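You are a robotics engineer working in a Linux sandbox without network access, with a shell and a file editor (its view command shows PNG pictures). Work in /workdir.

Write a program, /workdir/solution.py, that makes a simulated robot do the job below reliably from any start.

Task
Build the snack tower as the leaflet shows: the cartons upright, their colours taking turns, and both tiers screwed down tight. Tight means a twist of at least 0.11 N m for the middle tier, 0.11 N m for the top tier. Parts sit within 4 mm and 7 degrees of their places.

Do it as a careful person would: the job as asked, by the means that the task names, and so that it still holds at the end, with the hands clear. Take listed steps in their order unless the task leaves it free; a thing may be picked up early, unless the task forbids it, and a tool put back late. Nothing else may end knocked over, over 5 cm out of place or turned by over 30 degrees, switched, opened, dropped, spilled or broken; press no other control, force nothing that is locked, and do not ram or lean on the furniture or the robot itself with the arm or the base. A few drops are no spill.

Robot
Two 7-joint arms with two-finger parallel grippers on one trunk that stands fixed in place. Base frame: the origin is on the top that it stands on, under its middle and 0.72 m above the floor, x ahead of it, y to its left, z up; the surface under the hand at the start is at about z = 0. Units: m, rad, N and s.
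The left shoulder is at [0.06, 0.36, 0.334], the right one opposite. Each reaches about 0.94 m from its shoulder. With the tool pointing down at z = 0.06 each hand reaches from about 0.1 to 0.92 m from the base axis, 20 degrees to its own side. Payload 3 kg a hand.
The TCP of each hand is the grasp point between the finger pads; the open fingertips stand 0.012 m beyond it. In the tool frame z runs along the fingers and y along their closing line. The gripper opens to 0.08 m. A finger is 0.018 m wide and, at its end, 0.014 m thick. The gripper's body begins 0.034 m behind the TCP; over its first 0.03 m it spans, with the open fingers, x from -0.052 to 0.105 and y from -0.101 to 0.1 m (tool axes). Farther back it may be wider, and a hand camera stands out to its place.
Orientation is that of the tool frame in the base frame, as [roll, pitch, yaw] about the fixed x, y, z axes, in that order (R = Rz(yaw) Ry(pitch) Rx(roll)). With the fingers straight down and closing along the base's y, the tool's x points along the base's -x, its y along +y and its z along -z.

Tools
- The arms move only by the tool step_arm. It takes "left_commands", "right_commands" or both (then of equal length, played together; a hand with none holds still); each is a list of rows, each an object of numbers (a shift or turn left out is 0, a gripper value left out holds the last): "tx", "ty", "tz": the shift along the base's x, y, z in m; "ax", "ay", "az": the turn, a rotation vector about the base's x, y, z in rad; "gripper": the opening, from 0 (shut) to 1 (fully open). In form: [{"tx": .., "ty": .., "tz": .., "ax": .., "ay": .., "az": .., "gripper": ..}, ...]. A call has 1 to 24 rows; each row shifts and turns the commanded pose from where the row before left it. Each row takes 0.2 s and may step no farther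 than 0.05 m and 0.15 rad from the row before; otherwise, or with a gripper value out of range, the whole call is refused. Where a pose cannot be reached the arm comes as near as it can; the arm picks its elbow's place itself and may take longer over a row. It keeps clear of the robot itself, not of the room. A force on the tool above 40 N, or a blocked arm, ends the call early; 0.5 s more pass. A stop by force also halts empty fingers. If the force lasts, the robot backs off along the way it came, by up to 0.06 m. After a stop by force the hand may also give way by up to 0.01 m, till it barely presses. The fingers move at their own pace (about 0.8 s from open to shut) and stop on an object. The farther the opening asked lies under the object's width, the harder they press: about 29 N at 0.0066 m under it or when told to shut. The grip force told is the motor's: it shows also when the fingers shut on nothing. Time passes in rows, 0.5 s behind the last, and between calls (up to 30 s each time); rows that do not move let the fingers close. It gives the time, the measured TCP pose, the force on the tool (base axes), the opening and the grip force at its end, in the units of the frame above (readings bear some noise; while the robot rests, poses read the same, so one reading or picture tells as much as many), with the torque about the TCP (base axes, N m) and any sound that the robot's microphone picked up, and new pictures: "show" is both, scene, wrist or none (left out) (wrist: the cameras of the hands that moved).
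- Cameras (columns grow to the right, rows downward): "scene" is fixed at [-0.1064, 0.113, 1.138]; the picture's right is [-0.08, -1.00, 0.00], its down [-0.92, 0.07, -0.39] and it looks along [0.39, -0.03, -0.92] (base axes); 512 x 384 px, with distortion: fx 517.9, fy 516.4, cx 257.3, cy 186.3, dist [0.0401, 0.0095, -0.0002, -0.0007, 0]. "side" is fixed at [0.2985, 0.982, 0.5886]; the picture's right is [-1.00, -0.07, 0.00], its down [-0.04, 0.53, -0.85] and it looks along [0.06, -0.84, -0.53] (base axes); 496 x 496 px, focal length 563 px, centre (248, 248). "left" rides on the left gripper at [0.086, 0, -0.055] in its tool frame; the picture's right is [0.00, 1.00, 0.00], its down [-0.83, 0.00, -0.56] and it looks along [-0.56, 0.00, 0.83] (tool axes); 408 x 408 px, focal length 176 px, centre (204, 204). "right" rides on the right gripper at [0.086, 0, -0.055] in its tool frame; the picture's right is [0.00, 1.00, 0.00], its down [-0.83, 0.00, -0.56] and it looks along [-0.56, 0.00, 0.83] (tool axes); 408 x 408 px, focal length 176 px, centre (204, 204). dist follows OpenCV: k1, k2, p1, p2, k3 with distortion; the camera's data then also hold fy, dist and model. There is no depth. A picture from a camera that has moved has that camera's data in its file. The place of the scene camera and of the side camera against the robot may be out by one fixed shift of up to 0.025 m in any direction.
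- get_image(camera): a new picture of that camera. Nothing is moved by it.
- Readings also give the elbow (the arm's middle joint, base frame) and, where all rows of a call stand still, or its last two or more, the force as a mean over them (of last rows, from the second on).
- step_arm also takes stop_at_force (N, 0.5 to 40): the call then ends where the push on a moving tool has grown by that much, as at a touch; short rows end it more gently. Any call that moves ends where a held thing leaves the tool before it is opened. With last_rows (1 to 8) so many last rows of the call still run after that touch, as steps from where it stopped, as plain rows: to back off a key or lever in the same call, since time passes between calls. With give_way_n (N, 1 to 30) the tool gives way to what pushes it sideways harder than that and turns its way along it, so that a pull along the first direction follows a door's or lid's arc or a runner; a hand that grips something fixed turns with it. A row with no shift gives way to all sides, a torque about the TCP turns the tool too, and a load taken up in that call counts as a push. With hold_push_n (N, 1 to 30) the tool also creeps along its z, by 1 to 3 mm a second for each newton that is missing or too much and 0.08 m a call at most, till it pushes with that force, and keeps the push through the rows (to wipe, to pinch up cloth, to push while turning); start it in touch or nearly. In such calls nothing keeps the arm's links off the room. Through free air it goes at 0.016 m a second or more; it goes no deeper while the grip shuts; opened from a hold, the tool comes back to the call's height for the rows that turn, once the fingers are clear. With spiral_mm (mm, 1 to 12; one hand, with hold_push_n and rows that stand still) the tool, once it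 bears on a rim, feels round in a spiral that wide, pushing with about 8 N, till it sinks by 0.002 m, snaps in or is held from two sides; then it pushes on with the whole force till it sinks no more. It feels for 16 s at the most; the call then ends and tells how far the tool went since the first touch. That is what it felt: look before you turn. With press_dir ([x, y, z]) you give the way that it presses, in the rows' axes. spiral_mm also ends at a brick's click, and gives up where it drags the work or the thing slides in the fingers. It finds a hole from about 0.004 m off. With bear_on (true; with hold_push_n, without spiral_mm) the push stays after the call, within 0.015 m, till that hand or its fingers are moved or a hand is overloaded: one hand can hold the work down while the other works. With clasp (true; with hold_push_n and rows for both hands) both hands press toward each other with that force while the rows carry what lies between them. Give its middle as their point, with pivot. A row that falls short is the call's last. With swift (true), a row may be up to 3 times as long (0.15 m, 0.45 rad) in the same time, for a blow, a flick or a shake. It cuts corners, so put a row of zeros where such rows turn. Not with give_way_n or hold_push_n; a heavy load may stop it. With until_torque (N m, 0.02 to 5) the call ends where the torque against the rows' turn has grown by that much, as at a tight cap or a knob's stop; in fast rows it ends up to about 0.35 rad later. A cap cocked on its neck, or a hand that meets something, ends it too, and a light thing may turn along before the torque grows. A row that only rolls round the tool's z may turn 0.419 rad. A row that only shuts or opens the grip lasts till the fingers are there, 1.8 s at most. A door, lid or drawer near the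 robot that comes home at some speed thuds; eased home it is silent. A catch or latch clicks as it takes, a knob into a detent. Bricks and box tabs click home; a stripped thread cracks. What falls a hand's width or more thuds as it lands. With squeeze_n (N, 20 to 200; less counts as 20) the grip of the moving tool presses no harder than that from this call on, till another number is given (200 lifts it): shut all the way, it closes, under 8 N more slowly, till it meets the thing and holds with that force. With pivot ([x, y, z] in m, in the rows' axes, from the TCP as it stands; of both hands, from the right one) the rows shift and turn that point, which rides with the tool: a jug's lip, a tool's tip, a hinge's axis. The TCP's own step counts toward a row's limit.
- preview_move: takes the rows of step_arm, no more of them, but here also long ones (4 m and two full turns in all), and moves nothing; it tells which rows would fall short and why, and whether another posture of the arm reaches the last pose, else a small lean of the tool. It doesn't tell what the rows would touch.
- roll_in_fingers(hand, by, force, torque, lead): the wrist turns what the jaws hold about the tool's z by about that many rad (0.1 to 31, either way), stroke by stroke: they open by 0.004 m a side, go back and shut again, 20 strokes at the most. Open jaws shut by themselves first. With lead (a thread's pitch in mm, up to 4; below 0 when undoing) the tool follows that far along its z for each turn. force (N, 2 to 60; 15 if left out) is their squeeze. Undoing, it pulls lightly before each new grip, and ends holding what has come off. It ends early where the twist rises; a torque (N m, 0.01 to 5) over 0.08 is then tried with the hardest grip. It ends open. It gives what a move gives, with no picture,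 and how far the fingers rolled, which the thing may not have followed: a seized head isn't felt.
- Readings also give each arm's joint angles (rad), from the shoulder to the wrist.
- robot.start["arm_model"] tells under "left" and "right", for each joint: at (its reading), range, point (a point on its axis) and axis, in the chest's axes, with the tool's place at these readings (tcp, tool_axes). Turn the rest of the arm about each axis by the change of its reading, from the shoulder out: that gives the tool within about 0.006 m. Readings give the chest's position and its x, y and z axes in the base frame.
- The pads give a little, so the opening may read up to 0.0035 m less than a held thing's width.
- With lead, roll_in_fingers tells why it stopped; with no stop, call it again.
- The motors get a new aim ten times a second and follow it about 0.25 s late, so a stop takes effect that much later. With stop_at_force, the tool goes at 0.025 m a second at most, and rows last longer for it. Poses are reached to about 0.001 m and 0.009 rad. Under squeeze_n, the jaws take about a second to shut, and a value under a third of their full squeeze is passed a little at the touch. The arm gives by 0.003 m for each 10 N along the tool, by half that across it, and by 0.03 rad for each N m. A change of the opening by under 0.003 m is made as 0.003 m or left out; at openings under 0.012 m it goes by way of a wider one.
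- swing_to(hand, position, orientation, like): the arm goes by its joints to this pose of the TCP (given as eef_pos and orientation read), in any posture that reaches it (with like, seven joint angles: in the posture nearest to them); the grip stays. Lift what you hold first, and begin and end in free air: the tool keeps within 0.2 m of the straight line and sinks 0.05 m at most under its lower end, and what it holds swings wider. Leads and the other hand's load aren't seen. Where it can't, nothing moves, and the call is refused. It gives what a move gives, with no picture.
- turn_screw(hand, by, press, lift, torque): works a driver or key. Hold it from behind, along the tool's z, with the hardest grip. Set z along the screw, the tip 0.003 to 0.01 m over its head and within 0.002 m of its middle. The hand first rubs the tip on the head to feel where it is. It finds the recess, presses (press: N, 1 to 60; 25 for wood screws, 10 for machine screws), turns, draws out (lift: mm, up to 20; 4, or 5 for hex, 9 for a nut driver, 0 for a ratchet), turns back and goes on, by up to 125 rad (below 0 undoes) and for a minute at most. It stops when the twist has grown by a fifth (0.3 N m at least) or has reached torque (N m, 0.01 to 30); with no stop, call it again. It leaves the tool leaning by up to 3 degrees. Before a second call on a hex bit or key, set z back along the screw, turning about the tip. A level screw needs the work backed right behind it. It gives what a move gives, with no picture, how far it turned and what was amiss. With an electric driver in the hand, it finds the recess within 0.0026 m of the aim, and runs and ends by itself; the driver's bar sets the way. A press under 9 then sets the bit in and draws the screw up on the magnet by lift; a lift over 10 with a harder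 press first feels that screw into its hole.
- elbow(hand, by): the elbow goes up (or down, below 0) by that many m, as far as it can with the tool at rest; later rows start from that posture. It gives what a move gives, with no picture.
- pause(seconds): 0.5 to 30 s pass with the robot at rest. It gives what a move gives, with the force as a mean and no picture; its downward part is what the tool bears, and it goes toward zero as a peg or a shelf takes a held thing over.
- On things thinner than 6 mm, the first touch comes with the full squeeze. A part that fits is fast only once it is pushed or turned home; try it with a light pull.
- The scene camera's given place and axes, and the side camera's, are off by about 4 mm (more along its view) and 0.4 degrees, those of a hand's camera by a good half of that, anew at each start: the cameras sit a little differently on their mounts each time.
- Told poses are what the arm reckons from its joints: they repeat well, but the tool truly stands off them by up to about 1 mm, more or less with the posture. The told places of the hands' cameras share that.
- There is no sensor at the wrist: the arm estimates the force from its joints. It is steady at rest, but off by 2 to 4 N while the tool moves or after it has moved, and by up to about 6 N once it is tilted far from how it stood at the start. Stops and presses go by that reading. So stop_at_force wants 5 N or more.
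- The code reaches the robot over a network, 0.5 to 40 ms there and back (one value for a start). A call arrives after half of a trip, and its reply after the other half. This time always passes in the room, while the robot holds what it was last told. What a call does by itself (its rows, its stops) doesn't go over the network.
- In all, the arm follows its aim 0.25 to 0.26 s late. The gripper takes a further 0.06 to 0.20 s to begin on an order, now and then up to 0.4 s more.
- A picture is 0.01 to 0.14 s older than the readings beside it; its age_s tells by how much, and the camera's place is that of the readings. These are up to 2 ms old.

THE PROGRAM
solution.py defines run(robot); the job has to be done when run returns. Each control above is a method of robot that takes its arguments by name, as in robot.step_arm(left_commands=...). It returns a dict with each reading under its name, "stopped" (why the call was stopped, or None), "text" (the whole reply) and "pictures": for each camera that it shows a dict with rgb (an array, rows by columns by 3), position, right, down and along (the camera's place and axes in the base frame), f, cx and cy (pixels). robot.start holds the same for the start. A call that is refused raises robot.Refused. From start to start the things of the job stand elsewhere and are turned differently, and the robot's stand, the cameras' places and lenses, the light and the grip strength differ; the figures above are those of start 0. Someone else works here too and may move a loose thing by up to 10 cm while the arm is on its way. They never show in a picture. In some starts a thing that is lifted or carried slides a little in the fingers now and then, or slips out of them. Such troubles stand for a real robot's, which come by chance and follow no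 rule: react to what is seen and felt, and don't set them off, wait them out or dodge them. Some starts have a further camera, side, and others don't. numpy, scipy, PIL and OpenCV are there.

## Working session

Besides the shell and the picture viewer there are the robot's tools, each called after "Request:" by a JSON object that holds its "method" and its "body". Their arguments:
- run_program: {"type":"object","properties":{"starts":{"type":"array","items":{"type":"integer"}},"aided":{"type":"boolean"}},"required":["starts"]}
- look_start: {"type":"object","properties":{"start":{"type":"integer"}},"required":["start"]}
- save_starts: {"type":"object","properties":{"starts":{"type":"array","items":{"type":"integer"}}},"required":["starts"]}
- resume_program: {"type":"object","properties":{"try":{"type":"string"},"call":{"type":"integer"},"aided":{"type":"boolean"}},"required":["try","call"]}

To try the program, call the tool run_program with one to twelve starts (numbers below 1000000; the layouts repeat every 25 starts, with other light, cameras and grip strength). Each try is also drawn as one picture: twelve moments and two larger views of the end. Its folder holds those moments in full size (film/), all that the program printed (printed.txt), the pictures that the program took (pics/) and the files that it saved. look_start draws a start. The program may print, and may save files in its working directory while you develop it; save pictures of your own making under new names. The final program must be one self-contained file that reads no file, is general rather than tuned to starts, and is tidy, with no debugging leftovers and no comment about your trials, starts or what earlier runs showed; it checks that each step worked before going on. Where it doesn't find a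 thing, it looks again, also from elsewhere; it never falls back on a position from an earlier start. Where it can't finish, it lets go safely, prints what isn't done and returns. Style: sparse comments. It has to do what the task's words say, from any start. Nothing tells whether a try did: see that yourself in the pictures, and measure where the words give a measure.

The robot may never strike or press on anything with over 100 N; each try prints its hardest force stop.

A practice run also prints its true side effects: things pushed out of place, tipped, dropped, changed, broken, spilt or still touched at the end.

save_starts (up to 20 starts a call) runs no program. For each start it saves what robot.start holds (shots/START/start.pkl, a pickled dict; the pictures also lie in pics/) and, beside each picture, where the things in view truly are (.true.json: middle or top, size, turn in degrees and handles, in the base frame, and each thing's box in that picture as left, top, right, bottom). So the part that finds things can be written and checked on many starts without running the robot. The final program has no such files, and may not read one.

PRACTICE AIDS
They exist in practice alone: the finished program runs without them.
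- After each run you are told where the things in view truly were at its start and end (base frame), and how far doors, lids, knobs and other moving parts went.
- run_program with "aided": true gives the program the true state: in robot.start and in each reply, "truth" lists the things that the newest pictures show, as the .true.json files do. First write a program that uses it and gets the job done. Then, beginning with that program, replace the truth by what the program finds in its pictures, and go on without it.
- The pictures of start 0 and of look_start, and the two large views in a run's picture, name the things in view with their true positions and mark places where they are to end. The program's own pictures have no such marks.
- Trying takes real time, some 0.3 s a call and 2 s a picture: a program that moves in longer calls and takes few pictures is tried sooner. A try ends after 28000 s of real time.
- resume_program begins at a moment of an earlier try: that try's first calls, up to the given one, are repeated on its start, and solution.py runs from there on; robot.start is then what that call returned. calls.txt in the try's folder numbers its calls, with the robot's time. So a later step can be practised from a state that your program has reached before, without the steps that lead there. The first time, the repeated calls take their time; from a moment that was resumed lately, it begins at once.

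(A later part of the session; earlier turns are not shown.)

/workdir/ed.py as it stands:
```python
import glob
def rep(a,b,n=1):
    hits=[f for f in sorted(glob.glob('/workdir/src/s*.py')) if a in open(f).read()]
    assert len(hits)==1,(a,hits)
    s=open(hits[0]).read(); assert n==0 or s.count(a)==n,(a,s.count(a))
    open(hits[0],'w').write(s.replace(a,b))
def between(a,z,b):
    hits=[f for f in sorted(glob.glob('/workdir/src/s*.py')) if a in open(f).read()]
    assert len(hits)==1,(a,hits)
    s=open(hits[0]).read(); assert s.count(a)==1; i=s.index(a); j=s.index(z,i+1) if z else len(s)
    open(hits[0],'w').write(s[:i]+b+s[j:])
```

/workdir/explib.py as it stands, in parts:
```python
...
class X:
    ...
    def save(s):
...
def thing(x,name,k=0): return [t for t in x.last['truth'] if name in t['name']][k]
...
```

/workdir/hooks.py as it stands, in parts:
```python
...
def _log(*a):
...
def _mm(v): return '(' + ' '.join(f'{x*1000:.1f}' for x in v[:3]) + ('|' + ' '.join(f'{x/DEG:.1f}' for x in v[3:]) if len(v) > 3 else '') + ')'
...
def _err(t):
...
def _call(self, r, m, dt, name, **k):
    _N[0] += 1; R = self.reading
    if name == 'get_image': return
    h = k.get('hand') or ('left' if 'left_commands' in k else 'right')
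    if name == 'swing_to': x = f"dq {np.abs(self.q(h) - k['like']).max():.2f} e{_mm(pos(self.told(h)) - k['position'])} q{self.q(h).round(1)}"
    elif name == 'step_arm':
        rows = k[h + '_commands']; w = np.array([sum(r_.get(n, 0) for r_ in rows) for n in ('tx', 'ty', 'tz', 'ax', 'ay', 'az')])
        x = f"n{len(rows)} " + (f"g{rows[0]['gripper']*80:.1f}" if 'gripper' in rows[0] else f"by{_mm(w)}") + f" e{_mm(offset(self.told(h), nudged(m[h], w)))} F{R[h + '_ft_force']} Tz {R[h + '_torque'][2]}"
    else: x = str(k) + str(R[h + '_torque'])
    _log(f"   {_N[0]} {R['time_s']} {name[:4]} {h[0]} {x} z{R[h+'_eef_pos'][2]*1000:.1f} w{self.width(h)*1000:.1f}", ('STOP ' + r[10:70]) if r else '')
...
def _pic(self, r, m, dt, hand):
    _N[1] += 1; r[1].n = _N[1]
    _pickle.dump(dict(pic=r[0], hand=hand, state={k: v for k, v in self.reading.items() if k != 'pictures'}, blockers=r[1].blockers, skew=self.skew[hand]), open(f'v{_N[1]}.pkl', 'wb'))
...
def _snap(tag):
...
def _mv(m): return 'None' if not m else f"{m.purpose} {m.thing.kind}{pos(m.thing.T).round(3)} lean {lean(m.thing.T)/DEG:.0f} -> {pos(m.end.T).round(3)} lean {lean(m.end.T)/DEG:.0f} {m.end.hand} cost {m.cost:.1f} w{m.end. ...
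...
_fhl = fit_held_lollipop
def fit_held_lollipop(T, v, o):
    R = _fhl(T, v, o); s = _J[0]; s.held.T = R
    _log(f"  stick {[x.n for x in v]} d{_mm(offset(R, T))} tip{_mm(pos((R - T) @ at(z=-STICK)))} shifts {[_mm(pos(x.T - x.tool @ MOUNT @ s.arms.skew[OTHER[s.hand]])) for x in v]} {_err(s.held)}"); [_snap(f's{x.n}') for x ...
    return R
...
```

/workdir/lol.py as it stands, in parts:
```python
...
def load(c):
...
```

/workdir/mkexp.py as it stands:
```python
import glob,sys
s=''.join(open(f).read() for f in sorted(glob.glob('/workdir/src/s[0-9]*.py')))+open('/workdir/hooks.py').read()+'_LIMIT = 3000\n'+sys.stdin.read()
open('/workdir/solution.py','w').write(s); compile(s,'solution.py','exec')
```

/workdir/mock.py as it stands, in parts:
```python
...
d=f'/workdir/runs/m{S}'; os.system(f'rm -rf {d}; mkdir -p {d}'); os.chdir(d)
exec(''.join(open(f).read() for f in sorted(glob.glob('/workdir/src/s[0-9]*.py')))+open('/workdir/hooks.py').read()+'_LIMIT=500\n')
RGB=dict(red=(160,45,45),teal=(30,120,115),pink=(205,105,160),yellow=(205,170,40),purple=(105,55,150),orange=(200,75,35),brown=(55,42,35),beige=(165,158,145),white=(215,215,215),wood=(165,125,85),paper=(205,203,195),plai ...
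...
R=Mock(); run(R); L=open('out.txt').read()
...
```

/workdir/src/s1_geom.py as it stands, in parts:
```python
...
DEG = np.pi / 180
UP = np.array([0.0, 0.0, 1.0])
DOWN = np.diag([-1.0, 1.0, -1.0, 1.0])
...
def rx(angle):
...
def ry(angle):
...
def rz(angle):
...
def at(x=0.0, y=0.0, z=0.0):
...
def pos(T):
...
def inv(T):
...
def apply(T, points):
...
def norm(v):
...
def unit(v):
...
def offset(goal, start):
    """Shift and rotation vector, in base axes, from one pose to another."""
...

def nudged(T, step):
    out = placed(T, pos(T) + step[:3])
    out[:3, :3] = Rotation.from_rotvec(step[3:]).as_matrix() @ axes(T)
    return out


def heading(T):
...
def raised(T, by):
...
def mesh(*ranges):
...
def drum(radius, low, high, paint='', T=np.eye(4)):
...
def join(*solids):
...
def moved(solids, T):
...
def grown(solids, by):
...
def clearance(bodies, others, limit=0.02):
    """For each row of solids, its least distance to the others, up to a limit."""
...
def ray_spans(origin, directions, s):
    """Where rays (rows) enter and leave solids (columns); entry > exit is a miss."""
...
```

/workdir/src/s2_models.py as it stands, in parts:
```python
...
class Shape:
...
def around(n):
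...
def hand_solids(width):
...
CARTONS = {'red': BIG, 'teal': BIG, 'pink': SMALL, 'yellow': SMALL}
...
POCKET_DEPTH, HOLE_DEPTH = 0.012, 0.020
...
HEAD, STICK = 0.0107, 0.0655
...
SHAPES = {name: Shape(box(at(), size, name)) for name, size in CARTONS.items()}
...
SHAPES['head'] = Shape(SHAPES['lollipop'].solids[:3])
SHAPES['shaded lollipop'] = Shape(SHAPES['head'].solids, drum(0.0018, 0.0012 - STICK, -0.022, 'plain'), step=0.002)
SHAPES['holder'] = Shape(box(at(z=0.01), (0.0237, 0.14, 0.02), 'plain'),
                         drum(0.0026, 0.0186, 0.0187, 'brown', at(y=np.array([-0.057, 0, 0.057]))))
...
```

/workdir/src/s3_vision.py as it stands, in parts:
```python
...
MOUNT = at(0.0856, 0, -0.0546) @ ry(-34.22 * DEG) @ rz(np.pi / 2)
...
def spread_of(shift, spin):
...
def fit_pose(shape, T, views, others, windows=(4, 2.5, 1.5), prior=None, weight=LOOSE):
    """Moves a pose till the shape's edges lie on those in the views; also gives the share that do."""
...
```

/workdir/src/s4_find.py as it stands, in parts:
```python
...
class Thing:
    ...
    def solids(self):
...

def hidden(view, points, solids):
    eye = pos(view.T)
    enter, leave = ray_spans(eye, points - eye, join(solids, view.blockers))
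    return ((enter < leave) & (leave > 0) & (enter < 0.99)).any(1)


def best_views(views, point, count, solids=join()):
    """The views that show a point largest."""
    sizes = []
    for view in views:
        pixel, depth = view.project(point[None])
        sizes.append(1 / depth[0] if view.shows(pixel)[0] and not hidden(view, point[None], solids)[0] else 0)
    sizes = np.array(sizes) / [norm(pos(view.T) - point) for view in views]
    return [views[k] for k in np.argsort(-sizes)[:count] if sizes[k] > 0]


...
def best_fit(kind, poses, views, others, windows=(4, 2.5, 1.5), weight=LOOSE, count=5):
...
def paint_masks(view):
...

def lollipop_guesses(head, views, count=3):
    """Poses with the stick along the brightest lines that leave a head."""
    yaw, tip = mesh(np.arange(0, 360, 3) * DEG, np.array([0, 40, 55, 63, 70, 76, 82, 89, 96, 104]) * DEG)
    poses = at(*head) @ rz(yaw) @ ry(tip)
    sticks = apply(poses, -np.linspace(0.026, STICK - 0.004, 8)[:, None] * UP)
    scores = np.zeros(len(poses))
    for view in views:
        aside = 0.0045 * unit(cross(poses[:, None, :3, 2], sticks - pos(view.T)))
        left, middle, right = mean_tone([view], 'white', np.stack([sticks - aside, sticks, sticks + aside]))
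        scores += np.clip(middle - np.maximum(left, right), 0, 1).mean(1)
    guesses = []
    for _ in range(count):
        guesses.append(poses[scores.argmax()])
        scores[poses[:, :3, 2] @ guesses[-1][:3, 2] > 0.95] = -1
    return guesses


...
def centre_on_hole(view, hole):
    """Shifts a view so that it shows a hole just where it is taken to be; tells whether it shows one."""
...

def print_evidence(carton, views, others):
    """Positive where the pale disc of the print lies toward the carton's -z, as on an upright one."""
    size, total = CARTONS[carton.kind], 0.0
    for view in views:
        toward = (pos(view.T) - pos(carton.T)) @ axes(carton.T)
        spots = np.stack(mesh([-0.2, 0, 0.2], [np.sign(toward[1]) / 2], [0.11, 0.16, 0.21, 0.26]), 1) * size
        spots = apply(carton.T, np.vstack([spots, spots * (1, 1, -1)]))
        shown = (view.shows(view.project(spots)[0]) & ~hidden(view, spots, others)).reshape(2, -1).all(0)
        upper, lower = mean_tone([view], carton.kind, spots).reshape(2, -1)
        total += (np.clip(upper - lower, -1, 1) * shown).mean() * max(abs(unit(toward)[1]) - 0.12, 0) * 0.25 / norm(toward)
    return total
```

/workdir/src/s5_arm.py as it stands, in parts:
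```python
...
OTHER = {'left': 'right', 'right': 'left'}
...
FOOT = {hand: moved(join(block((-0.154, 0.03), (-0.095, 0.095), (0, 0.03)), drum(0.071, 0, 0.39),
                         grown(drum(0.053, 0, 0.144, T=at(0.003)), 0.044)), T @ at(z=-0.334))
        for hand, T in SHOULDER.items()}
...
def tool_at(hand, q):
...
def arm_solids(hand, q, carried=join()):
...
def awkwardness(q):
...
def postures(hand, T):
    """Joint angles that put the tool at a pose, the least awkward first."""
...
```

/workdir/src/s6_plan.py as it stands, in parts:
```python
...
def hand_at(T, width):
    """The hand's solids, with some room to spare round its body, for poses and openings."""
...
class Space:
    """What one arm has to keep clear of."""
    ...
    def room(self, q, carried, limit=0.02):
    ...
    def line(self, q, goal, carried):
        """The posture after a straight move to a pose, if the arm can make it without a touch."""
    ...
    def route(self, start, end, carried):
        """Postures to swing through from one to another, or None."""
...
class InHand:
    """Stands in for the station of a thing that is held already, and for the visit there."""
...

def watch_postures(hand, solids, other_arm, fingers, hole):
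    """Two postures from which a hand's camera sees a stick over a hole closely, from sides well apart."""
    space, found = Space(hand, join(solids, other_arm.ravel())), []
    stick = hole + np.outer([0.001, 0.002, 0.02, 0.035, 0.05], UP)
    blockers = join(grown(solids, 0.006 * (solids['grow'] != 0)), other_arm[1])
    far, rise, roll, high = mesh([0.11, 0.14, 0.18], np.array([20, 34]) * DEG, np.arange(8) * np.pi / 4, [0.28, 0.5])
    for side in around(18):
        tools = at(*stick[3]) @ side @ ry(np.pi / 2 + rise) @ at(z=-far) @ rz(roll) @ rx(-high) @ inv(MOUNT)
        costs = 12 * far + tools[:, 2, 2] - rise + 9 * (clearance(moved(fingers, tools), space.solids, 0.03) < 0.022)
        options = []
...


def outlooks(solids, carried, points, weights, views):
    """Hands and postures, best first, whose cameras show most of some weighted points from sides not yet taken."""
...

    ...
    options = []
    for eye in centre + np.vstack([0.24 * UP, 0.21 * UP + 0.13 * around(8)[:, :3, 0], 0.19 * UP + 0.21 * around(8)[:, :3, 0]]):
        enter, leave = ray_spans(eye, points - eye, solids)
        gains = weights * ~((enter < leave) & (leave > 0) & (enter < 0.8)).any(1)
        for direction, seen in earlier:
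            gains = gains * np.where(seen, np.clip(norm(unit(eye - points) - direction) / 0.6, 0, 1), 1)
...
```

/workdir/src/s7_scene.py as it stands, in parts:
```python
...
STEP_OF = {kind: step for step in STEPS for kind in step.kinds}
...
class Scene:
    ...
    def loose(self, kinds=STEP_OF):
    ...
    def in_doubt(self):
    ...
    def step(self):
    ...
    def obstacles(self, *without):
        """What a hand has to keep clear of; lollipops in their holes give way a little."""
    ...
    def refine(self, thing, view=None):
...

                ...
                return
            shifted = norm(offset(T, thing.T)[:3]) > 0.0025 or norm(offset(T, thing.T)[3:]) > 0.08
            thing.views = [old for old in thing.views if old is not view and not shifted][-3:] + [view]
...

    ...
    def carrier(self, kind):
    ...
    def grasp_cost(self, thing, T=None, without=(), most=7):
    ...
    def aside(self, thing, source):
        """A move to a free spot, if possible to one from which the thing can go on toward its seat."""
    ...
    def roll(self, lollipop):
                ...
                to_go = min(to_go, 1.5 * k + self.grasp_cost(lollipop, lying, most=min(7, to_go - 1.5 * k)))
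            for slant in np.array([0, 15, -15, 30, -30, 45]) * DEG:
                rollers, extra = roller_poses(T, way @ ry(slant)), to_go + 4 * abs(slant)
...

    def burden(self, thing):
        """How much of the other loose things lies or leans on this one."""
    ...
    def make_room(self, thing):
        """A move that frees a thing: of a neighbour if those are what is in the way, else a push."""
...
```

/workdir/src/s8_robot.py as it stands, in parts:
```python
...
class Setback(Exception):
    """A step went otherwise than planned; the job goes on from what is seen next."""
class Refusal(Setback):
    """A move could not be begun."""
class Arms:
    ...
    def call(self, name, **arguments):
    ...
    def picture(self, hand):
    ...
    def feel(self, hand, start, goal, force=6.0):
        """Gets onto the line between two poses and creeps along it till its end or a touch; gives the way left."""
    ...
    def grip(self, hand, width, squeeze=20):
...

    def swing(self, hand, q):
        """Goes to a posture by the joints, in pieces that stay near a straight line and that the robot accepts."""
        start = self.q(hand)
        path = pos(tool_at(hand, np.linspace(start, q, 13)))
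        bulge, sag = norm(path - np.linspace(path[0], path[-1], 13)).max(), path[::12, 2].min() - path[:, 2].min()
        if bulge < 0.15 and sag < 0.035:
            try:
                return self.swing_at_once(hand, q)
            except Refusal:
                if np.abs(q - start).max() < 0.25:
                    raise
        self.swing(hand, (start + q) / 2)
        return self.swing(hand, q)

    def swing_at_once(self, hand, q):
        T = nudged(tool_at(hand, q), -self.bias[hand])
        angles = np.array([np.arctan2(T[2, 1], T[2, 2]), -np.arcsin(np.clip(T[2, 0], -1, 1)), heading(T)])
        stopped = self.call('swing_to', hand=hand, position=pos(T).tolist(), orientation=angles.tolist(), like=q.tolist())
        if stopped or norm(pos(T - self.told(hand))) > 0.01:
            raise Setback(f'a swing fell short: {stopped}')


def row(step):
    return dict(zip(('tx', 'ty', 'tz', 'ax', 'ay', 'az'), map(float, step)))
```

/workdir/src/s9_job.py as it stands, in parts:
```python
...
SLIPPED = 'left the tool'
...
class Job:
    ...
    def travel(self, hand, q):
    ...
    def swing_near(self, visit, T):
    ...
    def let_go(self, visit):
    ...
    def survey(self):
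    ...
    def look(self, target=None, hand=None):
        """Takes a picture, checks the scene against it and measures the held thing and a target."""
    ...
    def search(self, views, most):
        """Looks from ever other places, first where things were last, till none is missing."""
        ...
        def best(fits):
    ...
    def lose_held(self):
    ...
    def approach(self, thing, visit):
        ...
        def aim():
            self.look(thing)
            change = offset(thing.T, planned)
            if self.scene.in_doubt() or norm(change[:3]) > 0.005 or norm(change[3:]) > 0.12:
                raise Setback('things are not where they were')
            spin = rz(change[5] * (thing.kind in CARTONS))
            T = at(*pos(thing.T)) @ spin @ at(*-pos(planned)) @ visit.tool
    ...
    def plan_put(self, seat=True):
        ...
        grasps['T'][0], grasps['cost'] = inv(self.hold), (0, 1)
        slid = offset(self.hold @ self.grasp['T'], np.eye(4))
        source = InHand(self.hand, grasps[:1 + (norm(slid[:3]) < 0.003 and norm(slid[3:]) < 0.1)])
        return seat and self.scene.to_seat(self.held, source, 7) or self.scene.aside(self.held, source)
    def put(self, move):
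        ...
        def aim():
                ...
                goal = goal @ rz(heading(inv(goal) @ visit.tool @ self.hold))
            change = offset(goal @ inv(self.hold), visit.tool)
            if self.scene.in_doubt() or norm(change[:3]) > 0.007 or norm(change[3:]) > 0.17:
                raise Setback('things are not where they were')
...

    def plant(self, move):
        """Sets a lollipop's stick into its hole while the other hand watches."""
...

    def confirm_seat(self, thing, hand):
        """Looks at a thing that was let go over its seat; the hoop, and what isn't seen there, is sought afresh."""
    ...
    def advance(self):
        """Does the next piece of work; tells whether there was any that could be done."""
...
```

```bash
cd /workdir && export OMP_NUM_THREADS=1 && cat > t3.py <<'E'
from dev import *
import re
import matplotlib; matplotlib.use('Agg'); import matplotlib.pyplot as plt
E
python t3.py 2>&1 | tail -1; cat > t3.py <<'E'
from dev import *
import re
P=pickle.load(open('runs/024_start6/probe.pkl','rb')); im=np.full((520,1100,3),255,np.uint8)
g=np.stack(mesh(*[np.linspace(-1,1,13)]*3),1)
for hand,az,yaw,tilt,z,q,text in P:
    m=re.search(r'\(row (\d+): (.*?); short by ([\d.]+) m and ([\d.]+)',text)
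    if not m: continue
    D=.26-.009*(int(m[1])-1)+float(m[3])
    T=at(0,0,z)@rz(az)@at(D)@ry(tilt)@rz(yaw)@DOWN; best=None
    for k,s in enumerate(moved(hand_solids(0),T)):
        p=apply(s['T'],(np.c_[unit(g[:,:2]),g[:,2]] if s['round'] else g)*s['half']); r=norm(p[:,:2]); i=r.argmin()
        if best is None or r[i]<best[0]: best=(r[i],p[i],k)
    r,p,k=best; c=(255,0,0) if k<6 else (0,0,255) if k==6 else (0,160,0) if k<9 else (0,0,0)
    cv2.circle(im,(int(380-p[1]*3000),int(450-p[0]*3000)),3,c,-1 if p[2]<.15 else 1)
    cv2.circle(im,(int(620+r*3000),int(500-p[2]*2000)),3,c,-1 if hand=='right' else 1)
for r in (.08,.09,.1): cv2.circle(im,(380,450),int(r*3000),(150,150,150)); cv2.line(im,(int(620+r*3000),0),(int(620+r*3000),500),(150,150,150))
save('a',im)
E
python t3.py
```

```text
ModuleNotFoundError: No module named 'matplotlib'
```

View /workdir/v/a.png

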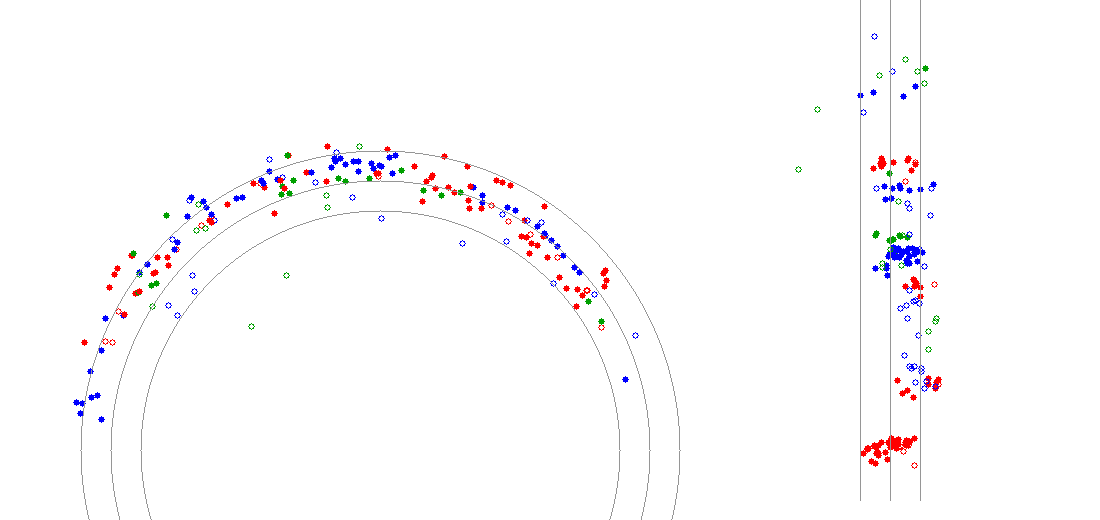

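```bash
cd /workdir && export OMP_NUM_THREADS=1 && python - <<'E'
from ed import *
rep("grown(drum(0.053, 0, 0.144, T=at(0.003)), 0.044)","grown(drum(0.001, 0.06, 0.16), 0.096)")
rep("[0, 15, -15, 30, -30, 45]","[0, 15, -15, 30, -30, 40, 52]")
between("    def swing(self, hand, q):","    def swing_at_once",'''    def swing(self, hand, q):
        """Goes to a posture by the joints, in pieces that stay near a straight line and that the robot accepts."""
        start = self.q(hand)
        path = pos(tool_at(hand, np.linspace(start, q, 13)))
        bulge, sag = norm(path - np.linspace(path[0], path[-1], 13)).max(), path[::12, 2].min() - path[:, 2].min()
        if bulge < 0.15 and sag < 0.035:
            with contextlib.suppress(Refusal):
                return self.swing_at_once(hand, q)
        if np.abs(q - start).max() < 0.25:
            return self.arrive(hand, tool_at(hand, q), self.step({hand: tool_at(hand, q)}, 0.012))
        self.swing(hand, (start + q) / 2)
        return self.swing(hand, q)

''')
between("    def swing_at_once(self","def row(step)",'''    def swing_at_once(self, hand, q):
        T = nudged(tool_at(hand, q), -self.bias[hand])
        angles = np.array([np.arctan2(T[2, 1], T[2, 2]), -np.arcsin(np.clip(T[2, 0], -1, 1)), heading(T)])
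        stopped = self.call('swing_to', hand=hand, position=pos(T).tolist(), orientation=angles.tolist(), like=q.tolist())
        self.arrive(hand, tool_at(hand, q), stopped)

    def arrive(self, hand, T, stopped):
        if stopped or norm(pos(T - self.tool(hand))) > 0.01:
            raise Setback(f'a swing fell short: {stopped}')


''')
# observer
rep("SHAPES['shaded lollipop'] = Shape(SHAPES['head'].solids, drum(0.0018, 0.0012 - STICK, -0.022, 'plain'), step=0.002)\n","")
rep('''def lollipop_guesses(head, views, count=3):
    """Poses with the stick along the brightest lines that leave a head."""
    yaw, tip = mesh(np.arange(0, 360, 3) * DEG, np.array([0, 40, 55, 63, 70, 76, 82, 89, 96, 104]) * DEG)''','''def lollipop_guesses(head, views, tips=(0, 40, 55, 63, 70, 76, 82, 89, 96, 104), count=3):
    """Poses with the stick along the brightest lines that leave a head."""
    yaw, tip = mesh(np.arange(0, 360, 3) * DEG, np.array(tips) * DEG)''')
between("def fit_held_lollipop(","def print_evidence",'''def without_background(view, background):
    """Paints a view white where it differs from another from the same place, and dark elsewhere; orange stays."""
    change = norm(cv2.GaussianBlur(np.log(view.rgb + 10) - np.log(background.rgb + 10), (0, 0), 0.6))
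    floor = 1.5 * np.median(change)
    level_of_grey = 50 + 180 * np.tanh(np.maximum(change - floor, 0) / (floor + 0.1))
    view.rgb = np.where(paint_masks(view)['orange'][..., None], view.rgb, level_of_grey[..., None])
    return view


def fit_held_lollipop(T, views, backgrounds):
    """Its pose near a guess: the head by its colour, the stick by the background that it hides."""
    T = fit_pose(SHAPES['head'], T, views, join(), (9, 5, 3, 1.5), weight=spread_of(0.003, 0.1))[0]
    views = list(map(without_background, views, backgrounds))
    guesses = [G @ rz(heading(inv(G) @ T)) for G in lollipop_guesses(pos(T), views, range(0, 46, 2))]
    return best_fit('lollipop', [T] + guesses, views, join(), (3, 2, 1.5), spread_of(0.001, 0.1))


''')
between("def watch_postures(","def outlooks",'''def watch_postures(hand, solids, other_arm, marks):
    """Two postures from which a hand's camera sees some marks, one above the other, closely and from sides well apart."""
    space, fingers, found = Space(hand, join(solids, other_arm.ravel())), hand_at(np.eye(4), 0.08), []
    blockers = join(grown(solids, 0.007 * (solids['grow'] != 0)), other_arm[1, :-11], other_arm[1, -5:])
    far, rise, roll, high = mesh([0.13, 0.16, 0.2], np.array([0, 18]) * DEG, np.arange(8) * np.pi / 4, [0.1, 0.35, 0.6])
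    for side in around(18):
        tools = at(*marks[1]) @ side @ ry(np.pi / 2 + rise) @ at(z=-far) @ rz(roll) @ rx(-high) @ inv(MOUNT)
        x, y, z = np.moveaxis(apply(inv(tools @ MOUNT), marks), -1, 0)
        shown = ((np.abs(x) < z) & (-z < y) & (y < np.where(np.abs(x) < 0.3 * z, 0.65, -0.22) * z)).all(1)
        roomy = clearance(moved(fingers, tools), space.solids, 0.03) > 0.022
        costs, options = np.where(shown & roomy, 12 * far + tools[:, 2, 2], np.inf), []
        for k in [k for k in np.argsort(costs)[:30] if costs[k] < 3]:
            eye = pos(tools[k] @ MOUNT)
            if not blocked(eye, marks, blockers).any():
                options += [(costs[k] + awkwardness(q), q, side[:3, 0]) for q in postures(hand, tools[k])[:1]]
        options.sort(key=lambda option: option[0])
        found += itertools.islice((option for option in options if space.room(option[1][None], fingers, 0.03)[0] > 0.02), 2)
    pairs = [(a[0] + b[0] + 4 * (a[2] @ b[2]) ** 2 + 0.3 * np.abs(a[1] - b[1]).max(), a[1], b[1])
             for a, b in itertools.combinations(found, 2) if abs(a[2] @ b[2]) < 0.8]
    return min(pairs, key=lambda pair: pair[0], default=[0])[1:]


''')
between("def hidden(view","def best_views",'''def blocked(eye, points, solids, share=0.99):
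    enter, leave = ray_spans(eye, points - eye, solids)
    return ((enter < leave) & (leave > 0) & (enter < share)).any(1)


def hidden(view, points, solids):
    return blocked(pos(view.T), points, join(solids, view.blockers))


''')
rep('''        enter, leave = ray_spans(eye, points - eye, solids)
        gains = weights * ~((enter < leave) & (leave > 0) & (enter < 0.8)).any(1)
''','''        gains = weights * ~blocked(eye, points, solids, 0.8)
''')
between("    def plant(self, move):","    def confirm_seat",'''    def watch(self, visit, shown, hole):
        """Holds a lollipop well above a hole and measures with the other hand's camera how it hangs there."""
        arms, hand, watcher = self.arms, self.hand, OTHER[self.hand]
        arm = arm_solids(hand, np.linspace(visit.q, visit.laden_hover, 3), hand_at(np.eye(4), visit.opening))
        marks = np.vstack([hole + 0.002 * UP, apply(shown @ self.hold, np.outer([-STICK, -0.035, -HEAD], UP))])
        posts = watch_postures(watcher, self.scene.obstacles(self.held), arm, marks)
        if not posts:
            raise Refusal('no place to watch from')
        self.travel(hand, visit.laden_hover)
        arms.grip(watcher, 0.08)
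        self.route(watcher, posts[0])
        backgrounds = [self.look(hand=watcher)]
        if self.scene.in_doubt():
            raise Setback('things are not where they were')
        self.swing_near(visit, raised(shown, 0.012))
        arms.step({hand: shown}, 0.006)
        tool, views = arms.tool(hand), [arms.picture(watcher)[1]]
        self.route(watcher, posts[1])
        arms.call('pause', seconds=0.5)
        views.append(arms.picture(watcher)[1])
        arms.swing(hand, visit.laden_hover)
        backgrounds.append(arms.picture(watcher)[1])
        if not all([centre_on_hole(view, hole) for view in views]):
            self.scene.carrier('lollipop').doubted = True
            raise Setback('the hole is not to be seen')
        found = fit_held_lollipop(tool @ self.hold, views, backgrounds)
        if found.quality < 0.3:
            raise Setback('the stick is not to be seen')
        self.hold = inv(tool) @ found.T

    def plant(self, move):
        arms, hand = self.arms, self.hand
        lollipop, visit, depth = move.thing, move.end, HOLE_DEPTH - STEP_OF['lollipop'].release
        self.aim, self.misses = (hand, visit.tool), self.misses + 1
        self.watch(visit, raised(visit.tool, depth + 0.062), pos(raised(visit.T, depth - STICK)))
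        T = visit.T @ rz(heading(inv(visit.T) @ visit.tool @ self.hold)) @ inv(self.hold)
        if differ(T, visit.tool, 0.007, 0.2):
            raise Setback('it hangs otherwise than thought')
        self.swing_near(visit, raised(T, visit.lift))
        for height in (0.008, 0.005, 0.003):
            arms.step({hand: raised(T, depth + height)}, 0.005, 0.05)
        if arms.feel(hand, raised(T, depth), T) > 0.005:
            arms.step({hand: raised(T, visit.lift)}, 0.008)
            raise Setback('the stick did not go in')
        lollipop.T, lollipop.views = raised(T @ self.hold, depth - HOLE_DEPTH), []
        self.let_go(visit)
        self.confirm_seat(lollipop, OTHER[hand])

''')
rep('''def nudged(T, step):''','''def differ(a, b, shift, spin):
    way = offset(a, b)
    return norm(way[:3]) > shift or norm(way[3:]) > spin


def nudged(T, step):''')
rep("shifted = norm(offset(T, thing.T)[:3]) > 0.0025 or norm(offset(T, thing.T)[3:]) > 0.08","shifted = differ(T, thing.T, 0.0025, 0.08)")
rep('''            change = offset(thing.T, planned)
            if self.scene.in_doubt() or norm(change[:3]) > 0.005 or norm(change[3:]) > 0.12:
                raise Setback('things are not where they were')
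            spin = rz(change[5] * (thing.kind in CARTONS))''','''            if self.scene.in_doubt() or differ(thing.T, planned, 0.005, 0.12):
                raise Setback('things are not where they were')
            spin = rz(offset(thing.T, planned)[5] * (thing.kind in CARTONS or thing.kind == 'lollipop'))''')
rep('''        slid = offset(self.hold @ self.grasp['T'], np.eye(4))
        source = InHand(self.hand, grasps[:1 + (norm(slid[:3]) < 0.003 and norm(slid[3:]) < 0.1)])''','''        source = InHand(self.hand, grasps[:2 - differ(self.hold @ self.grasp['T'], np.eye(4), 0.003, 0.1)])''')
rep('''            change = offset(goal @ inv(self.hold), visit.tool)
            if self.scene.in_doubt() or norm(change[:3]) > 0.007 or norm(change[3:]) > 0.17:''','''            if self.scene.in_doubt() or differ(goal @ inv(self.hold), visit.tool, 0.007, 0.17):''')
s=open('hooks.py').read()
i=s.index('def fit_held_lollipop'); j=s.index('_adv =')
s=s[:i]+'''def fit_held_lollipop(T, v, b):
    F = _fhl(T, v, b); R = F.T; s = _J[0]; s.held.T = R; t = s.arms.reading.get('truth'); s.arms.reading['truth'] = v[-1].truth
    _log(f"  stick {[x.n for x in v + b]} d{_mm(offset(R, T))} q{F.quality:.2f} tip{_mm(pos((R - T) @ at(z=-STICK)))} shifts {[_mm(pos(x.T - x.tool @ MOUNT @ s.arms.skew[OTHER[s.hand]])) for x in v]} {_err(s.held)}"); [_snap(f's{x.n}') for x in v]; s.arms.reading['truth'] = t
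    return F
'''+s[j:]
s=s.replace("_N[1] += 1; r[1].n = _N[1]","_N[1] += 1; r[1].n = _N[1]; r[1].truth = self.reading.get('truth')")
s=s.replace("else: x = str(k) + str(R[h + '_torque'])","else: x = str(k)")
open('hooks.py','w').write(s)
E
python t2.py 15 16 20 21 24; cat mock.py
```

```text
15 [ 0.235 -0.294  0.019]roll 4.1 l t0 dx-29 0.5s | 0.5 | [ 0.172 -0.335  0.011]NONE
16 3.8 | 6.8(r w21+18 t10) | 2.2
20 6.2(l w21+7 t0) | 0.8 | 1.3
21 [ 0.166 -0.425  0.011]NONE | [ 0.313 -0.343  0.019]roll 3.2 l t0 dx30 0.3s | 1.7
24 [ 0.216 -0.43   0.011]roll 8.4 r t21 dx-28 0.4s | [ 0.303 -0.395  0.019]roll 3.4 l t15 dx29 0.4s | 2.9
"""mock.py layout [trouble seed]: kinematic stand-in for the simulator; log in runs/m<layout>/out.txt"""
import glob, sys, os, pickle, time
S=int(sys.argv[1]); SEED=int(sys.argv[2]) if len(sys.argv)>2 else 0
d=f'/workdir/runs/m{S}'; os.system(f'rm -rf {d}; mkdir -p {d}'); os.chdir(d)
exec(''.join(open(f).read() for f in sorted(glob.glob('/workdir/src/s[0-9]*.py')))+open('/workdir/hooks.py').read()+'_LIMIT=500\n')
RGB=dict(red=(160,45,45),teal=(30,120,115),pink=(205,105,160),yellow=(205,170,40),purple=(105,55,150),orange=(200,75,35),brown=(55,42,35),beige=(165,158,145),white=(215,215,215),wood=(165,125,85),paper=(205,203,195),plain=(110,70,40),gold=(170,135,45),table=(62,64,67))
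class Mock:
    class Refused(Exception): pass
    def __init__(s):
        s.w=Scene(); s.w.things=[Thing(k,T) for k,T in pickle.load(open(f'/workdir/worlds/{S}.pkl','rb'))]
        st=pickle.load(open(f'/workdir/shots/{S}/start.pkl','rb')); s.q={h:np.array(st[h+'_joint angles']) for h in HANDS}; s.wd={h:.08 for h in HANDS}
        s.held=None; s.t=0; s.rng=np.random.default_rng(SEED); s.notes=[]; s.start=s.reply(); s.moves=1
        for t in s.w.things: t.turned=0
    def note(s,m):
        _log('MOCK',m)
        if m not in s.notes: s.notes.append(m)
    def reply(s,stopped=None):
        s.t+=1; r=dict(time_s=s.t,stopped=stopped,text='',truth=[dict(name=t.kind,centre=_centre(t),tilt=round(lean(t.T)/DEG)) for t in s.w.things])
        for h in HANDS:
            T=tool_at(h,s.q[h]); r.update({h+'_eef_pos':pos(T).tolist(),h+'_orientation':Rotation.from_matrix(axes(T)).as_euler('xyz').tolist(),h+'_ft_force':[0,0,0],h+'_torque':[0,0,s.tq if hasattr(s,'tq') else 0],h+'_width':s.wd[h],h+'_joint angles':s.q[h].tolist(),h+'_gripper_force':0})
        return r
    def get_image(s,camera):
        T=tool_at(camera,s.q[camera]); C=T@MOUNT; eye=pos(C); v,u=np.mgrid[:408,:408]; D=np.stack([(u-203.5)/176,(v-203.5)/176,0*u+1.],-1)@axes(C).T
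        Z=np.where(D[...,2]<0,-(eye[2]+.0005)/np.minimum(D[...,2],-1e-6),9.); im=np.zeros((408,408,3))+RGB['table']; im[Z>1.2]=(170,172,168)
        for kind,sol in [(t.kind,t.solids) for t in s.w.things]+[('hand',moved(hand_solids(s.wd[camera])[:7],T))]:
            for k in range(len(sol)):
                o=sol[k]; c=apply(inv(C)@o['T'],np.stack(mesh(*[[-1,1]]*3),1)*(o['half']+o['grow']))
                if c[:,2].max()<.005: continue
                px=c[:,:2]/np.maximum(c[:,2:],.002)*176+204; a=np.clip(px.min(0)-1,0,408).astype(int); b=np.clip(px.max(0)+2,0,408).astype(int); sl=slice(a[1],b[1]),slice(a[0],b[0]); d=D[sl].reshape(-1,3)
                if not len(d): continue
                en,lv=[x[:,0] for x in ray_spans(eye,d,sol[k:k+1])]; hit=(en<lv)&(en>0)&(en<Z[sl].ravel()+.003*(o['half'][2]<.0002 and o['round']))
                p=apply(inv(o['T']),eye+d[hit]*en[hit,None]); n=np.eye(3)[(np.abs(p)-o['half']).argmax(1)]*np.sign(p) if o['half'].any() else unit(p)
                if o['round']: n=np.where((np.abs(p[:,2])>o['half'][2]-1e-6)[:,None],UP*np.sign(p[:,2:]),unit(p*(1,1,0)))
                col=np.zeros((len(p),3))+RGB['gold' if kind=='base' and k<2 else o['paint'] or {'lollipop':'orange','hand':'white'}.get(kind,'beige')]
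                if kind in CARTONS: col[(np.abs(n[:,1])>.5)&(np.hypot(p[:,0],p[:,2]+.185*CARTONS[kind][2])<.3*CARTONS[kind][0])]=(215,205,185)
                m=hit.reshape(Z[sl].shape); Z[sl][m]=en[hit]; im[sl][m]=col*(.75+.25*n@axes(o['T']).T@(.3,.2,.93))[:,None]
        im=cv2.GaussianBlur(im,None,.8)+s.rng.normal(0,1.5,im.shape)
        return dict(pictures={camera:dict(rgb=im.clip(0,255).astype(np.uint8),position=eye,right=C[:3,0],down=C[:3,1],along=C[:3,2],f=176,cx=204,cy=204)})
    def goto(s,h,q,pushing=False):
        was=tool_at(h,s.q[h]); s.q[h]=q; T=tool_at(h,q)
        if s.held and s.hh==h: s.held.T=T@s.hold
        A=join(arm_solids(h,q[None],hand_solids(s.wd[h]))[0][8:],*([s.held.solids] if s.held and not s.held.seated and not pushing else []))
        for t in s.w.things:
            if t is not s.held and (c:=clearance(A[None],t.solids,.001)[0])<0:
                if pushing and s.wd[h]==0 and t in s.w.loose(): t.T=at(*pos(T-was)*(1,1,0))@t.T
                elif c<-.0025: s.note(f'HIT {t.kind}')
    def drop(s):
        t,s.held=s.held,None; step=STEP_OF[t.kind]
        if t.seated: return
        for seat in (s.w.carrier(t.kind).T@step.seats):
            e=inv(seat)@t.T
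            if norm(pos(e)[:2])<.004 and -.004<e[2,3]<step.release+.004: t.seated=True; t.T=raised(seat@rz(heading(e)),.0045*(t.kind in TIERS)); return
        if t.kind=='lollipop': t.T=at(*pos(t.T))@rz(np.arctan2(t.T[1,2],t.T[0,2]))@ry(82*DEG)
        low=t.solids[:1]; gap=low['T'][0,2,3]-extent(low,UP[None,None])[0,0]-s.w.ground(pos(t.T)[None])[0]
        if gap>.02:
            s.note('FELL '+t.kind)
            for r in np.arange(0,.2,.002):
                p=pos(t.T)*(1,1,0)+rz(s.rng.uniform(0,7))[:3,0]*r; T=at(*p)@at(z=s.w.ground(p[None])[0])@rz(s.rng.uniform(0,7))
                T=T@at(z=CARTONS[t.kind][1]/2)@rx(np.pi/2) if t.kind in CARTONS else T@at(z=HEAD)@ry(82*DEG) if t.kind=='lollipop' else T
                if clearance(moved(t.shape.solids,raised(T,.003))[None],s.w.solids(t))[0]>.001: break
            t.T=T
        else: t.T=raised(t.T,-gap)
    def trouble(s,h):
        if not SEED: return
        if s.held and not s.held.seated and s.rng.random()<.04:
            s.hold=at(s.rng.normal(0,.002),0,s.rng.uniform(0,.004))@ry(s.rng.normal(0,.12)*(1,.4)[s.held.kind not in CARTONS])@s.hold; s.held.T=tool_at(h,s.q[h])@s.hold; s.note('slid '+s.held.kind)
        if s.held and not s.held.seated and s.rng.random()<.025: s.note('slip '+s.held.kind); s.drop(); s.wd[h]=0; return 'the held thing left the tool'
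        if s.moves and s.rng.random()<.015:
            t=min(s.w.loose()+s.w.of('base'),key=lambda t:norm(pos(t.T-tool_at(h,s.q[h])))+9*(t is s.held)); grp=s.w.tower() if t.kind=='base' else [t]
            for _ in range(50):
                M=at(*pos(t.T)+rz(s.rng.uniform(0,7))[:3,0]*s.rng.uniform(.03,.1))@rz(s.rng.normal(0,.2))@at(*-pos(t.T))
                if s.w.ground(pos(M@t.T)[None])==s.w.ground(pos(t.T)[None]) and clearance(moved(solids_of(grp),raised(M,.004))[None],join(s.w.solids(*grp),moved(hand_solids(.08),tool_at(h,s.q[h]))))[0]>.003:
                    for g in grp: g.T=M@g.T
                    s.moves-=1; s.note('moved '+t.kind); break
    def swing_to(s,hand,position,orientation,like):
        for q in np.linspace(s.q[hand],like,8)[1:]: s.goto(hand,q)
        return s.reply(s.trouble(hand))
    def pause(s,seconds): return s.reply()
    def step_arm(s,left_commands=(),right_commands=(),until_torque=None,swift=False,stop_at_force=None,**k):
        s.tq=0
        for h,rows in (('left',left_commands),('right',right_commands)):
            if len(rows)>24: raise s.Refused('too many rows')
            for r in rows:
                w=np.array([r.get(n,0) for n in ('tx','ty','tz','ax','ay','az')],float); T=tool_at(h,s.q[h])
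                if norm(w[:3])>.05*(1+2*swift) or norm(w[3:])>(.45 if swift else .419 if not w[:5].any() else .15): raise s.Refused('row too long')
                if s.held and s.held.kind in TIERS and until_torque:
                    s.held.seated=True
                    if s.held.turned>18.8 and w[5]<0: s.tq=.5; return s.reply('stopped in row 1: the torque')
                    s.held.turned-=w[5]; w[2]=w[5]*.0015/6.283
                q=s.q[h]
                for aim in [nudged(T,w*f) for f in (.25,.5,.75,1,1,1)]: J,e=jacobian(h,q,aim); q=q+J@np.linalg.solve(J.T@J+1e-6*np.eye(6),e)
                if joint_margin(q)<0: s.note('LIMIT'); return s.reply()
                s.goto(h,q,bool(stop_at_force))
                if 'gripper' in r:
                    if r['gripper']>0.07:
                        if s.held and s.hh==h: s.drop()
                        s.wd[h]=r['gripper']*.08
                    elif not s.held:
                        jaw=moved(block((-.004,.004),(-s.wd[h]/2,s.wd[h]/2),(-.002,.008)),T); s.wd[h]=0
                        for t in s.w.of(*STEP_OF):
                            if clearance(jaw[None],t.solids)[0]<0:
                                s.held,s.hh,s.hold=t,h,inv(T)@t.T; s.wd[h]={'hoop':.005,'middle':.0298,'top':.039,'lollipop':.0197}.get(t.kind) or float(CARTONS[t.kind][np.abs(s.hold[1,:3]).argmax()])
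                                if t.kind!='hoop': s.hold[1,3]=0
        return s.reply()
camera_skew=lambda *a: np.eye(4)
R=Mock(); run(R); L=open('out.txt').read()
print(S,SEED,'left:',[t.kind for t in R.w.loose()],'turned',[round(t.turned) for t in R.w.of(*TIERS)],'calls',R.t,'setbacks',L.count('SETBACK'),'aside',L.count('PUT aside'),'push',L.count('MOVE push'),R.notes,f'{time.time()-_T0:.0f}s')
```

```bash
cd /workdir && export OMP_NUM_THREADS=1 && cat > e_loll.py <<'E'
def _run(robot):
    j=Job(robot); j.survey(); sc=j.scene
    def nm():
        for t in sc.loose(['lollipop']):
            if t.times_set_aside: continue
            m=(np.isfinite(sc.grasp_cost(t)) and sc.burden(t)<9 and sc.aside(t,sc.source(t))) or sc.make_room(t)
            if m:
                _log('MOVE',_mv(m),'spare',m.start.grasp['spare'].round(3),'yaw',round(np.arctan2(m.thing.T[1,2],m.thing.T[0,2])/DEG)); return m
    sc.next_move=nm; pp=j.plan_put; j.plan_put=lambda seat: pp(False)
    for _ in range(22):
        try:
            if not j.advance(): break
        except Setback as e:
            sc.mishaps+=[j.aim] if j.aim else []
            if j.held and (SLIPPED in str(e)): j.lose_held()
E
python mkexp.py < e_loll.py
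```

```text
(no output)
```

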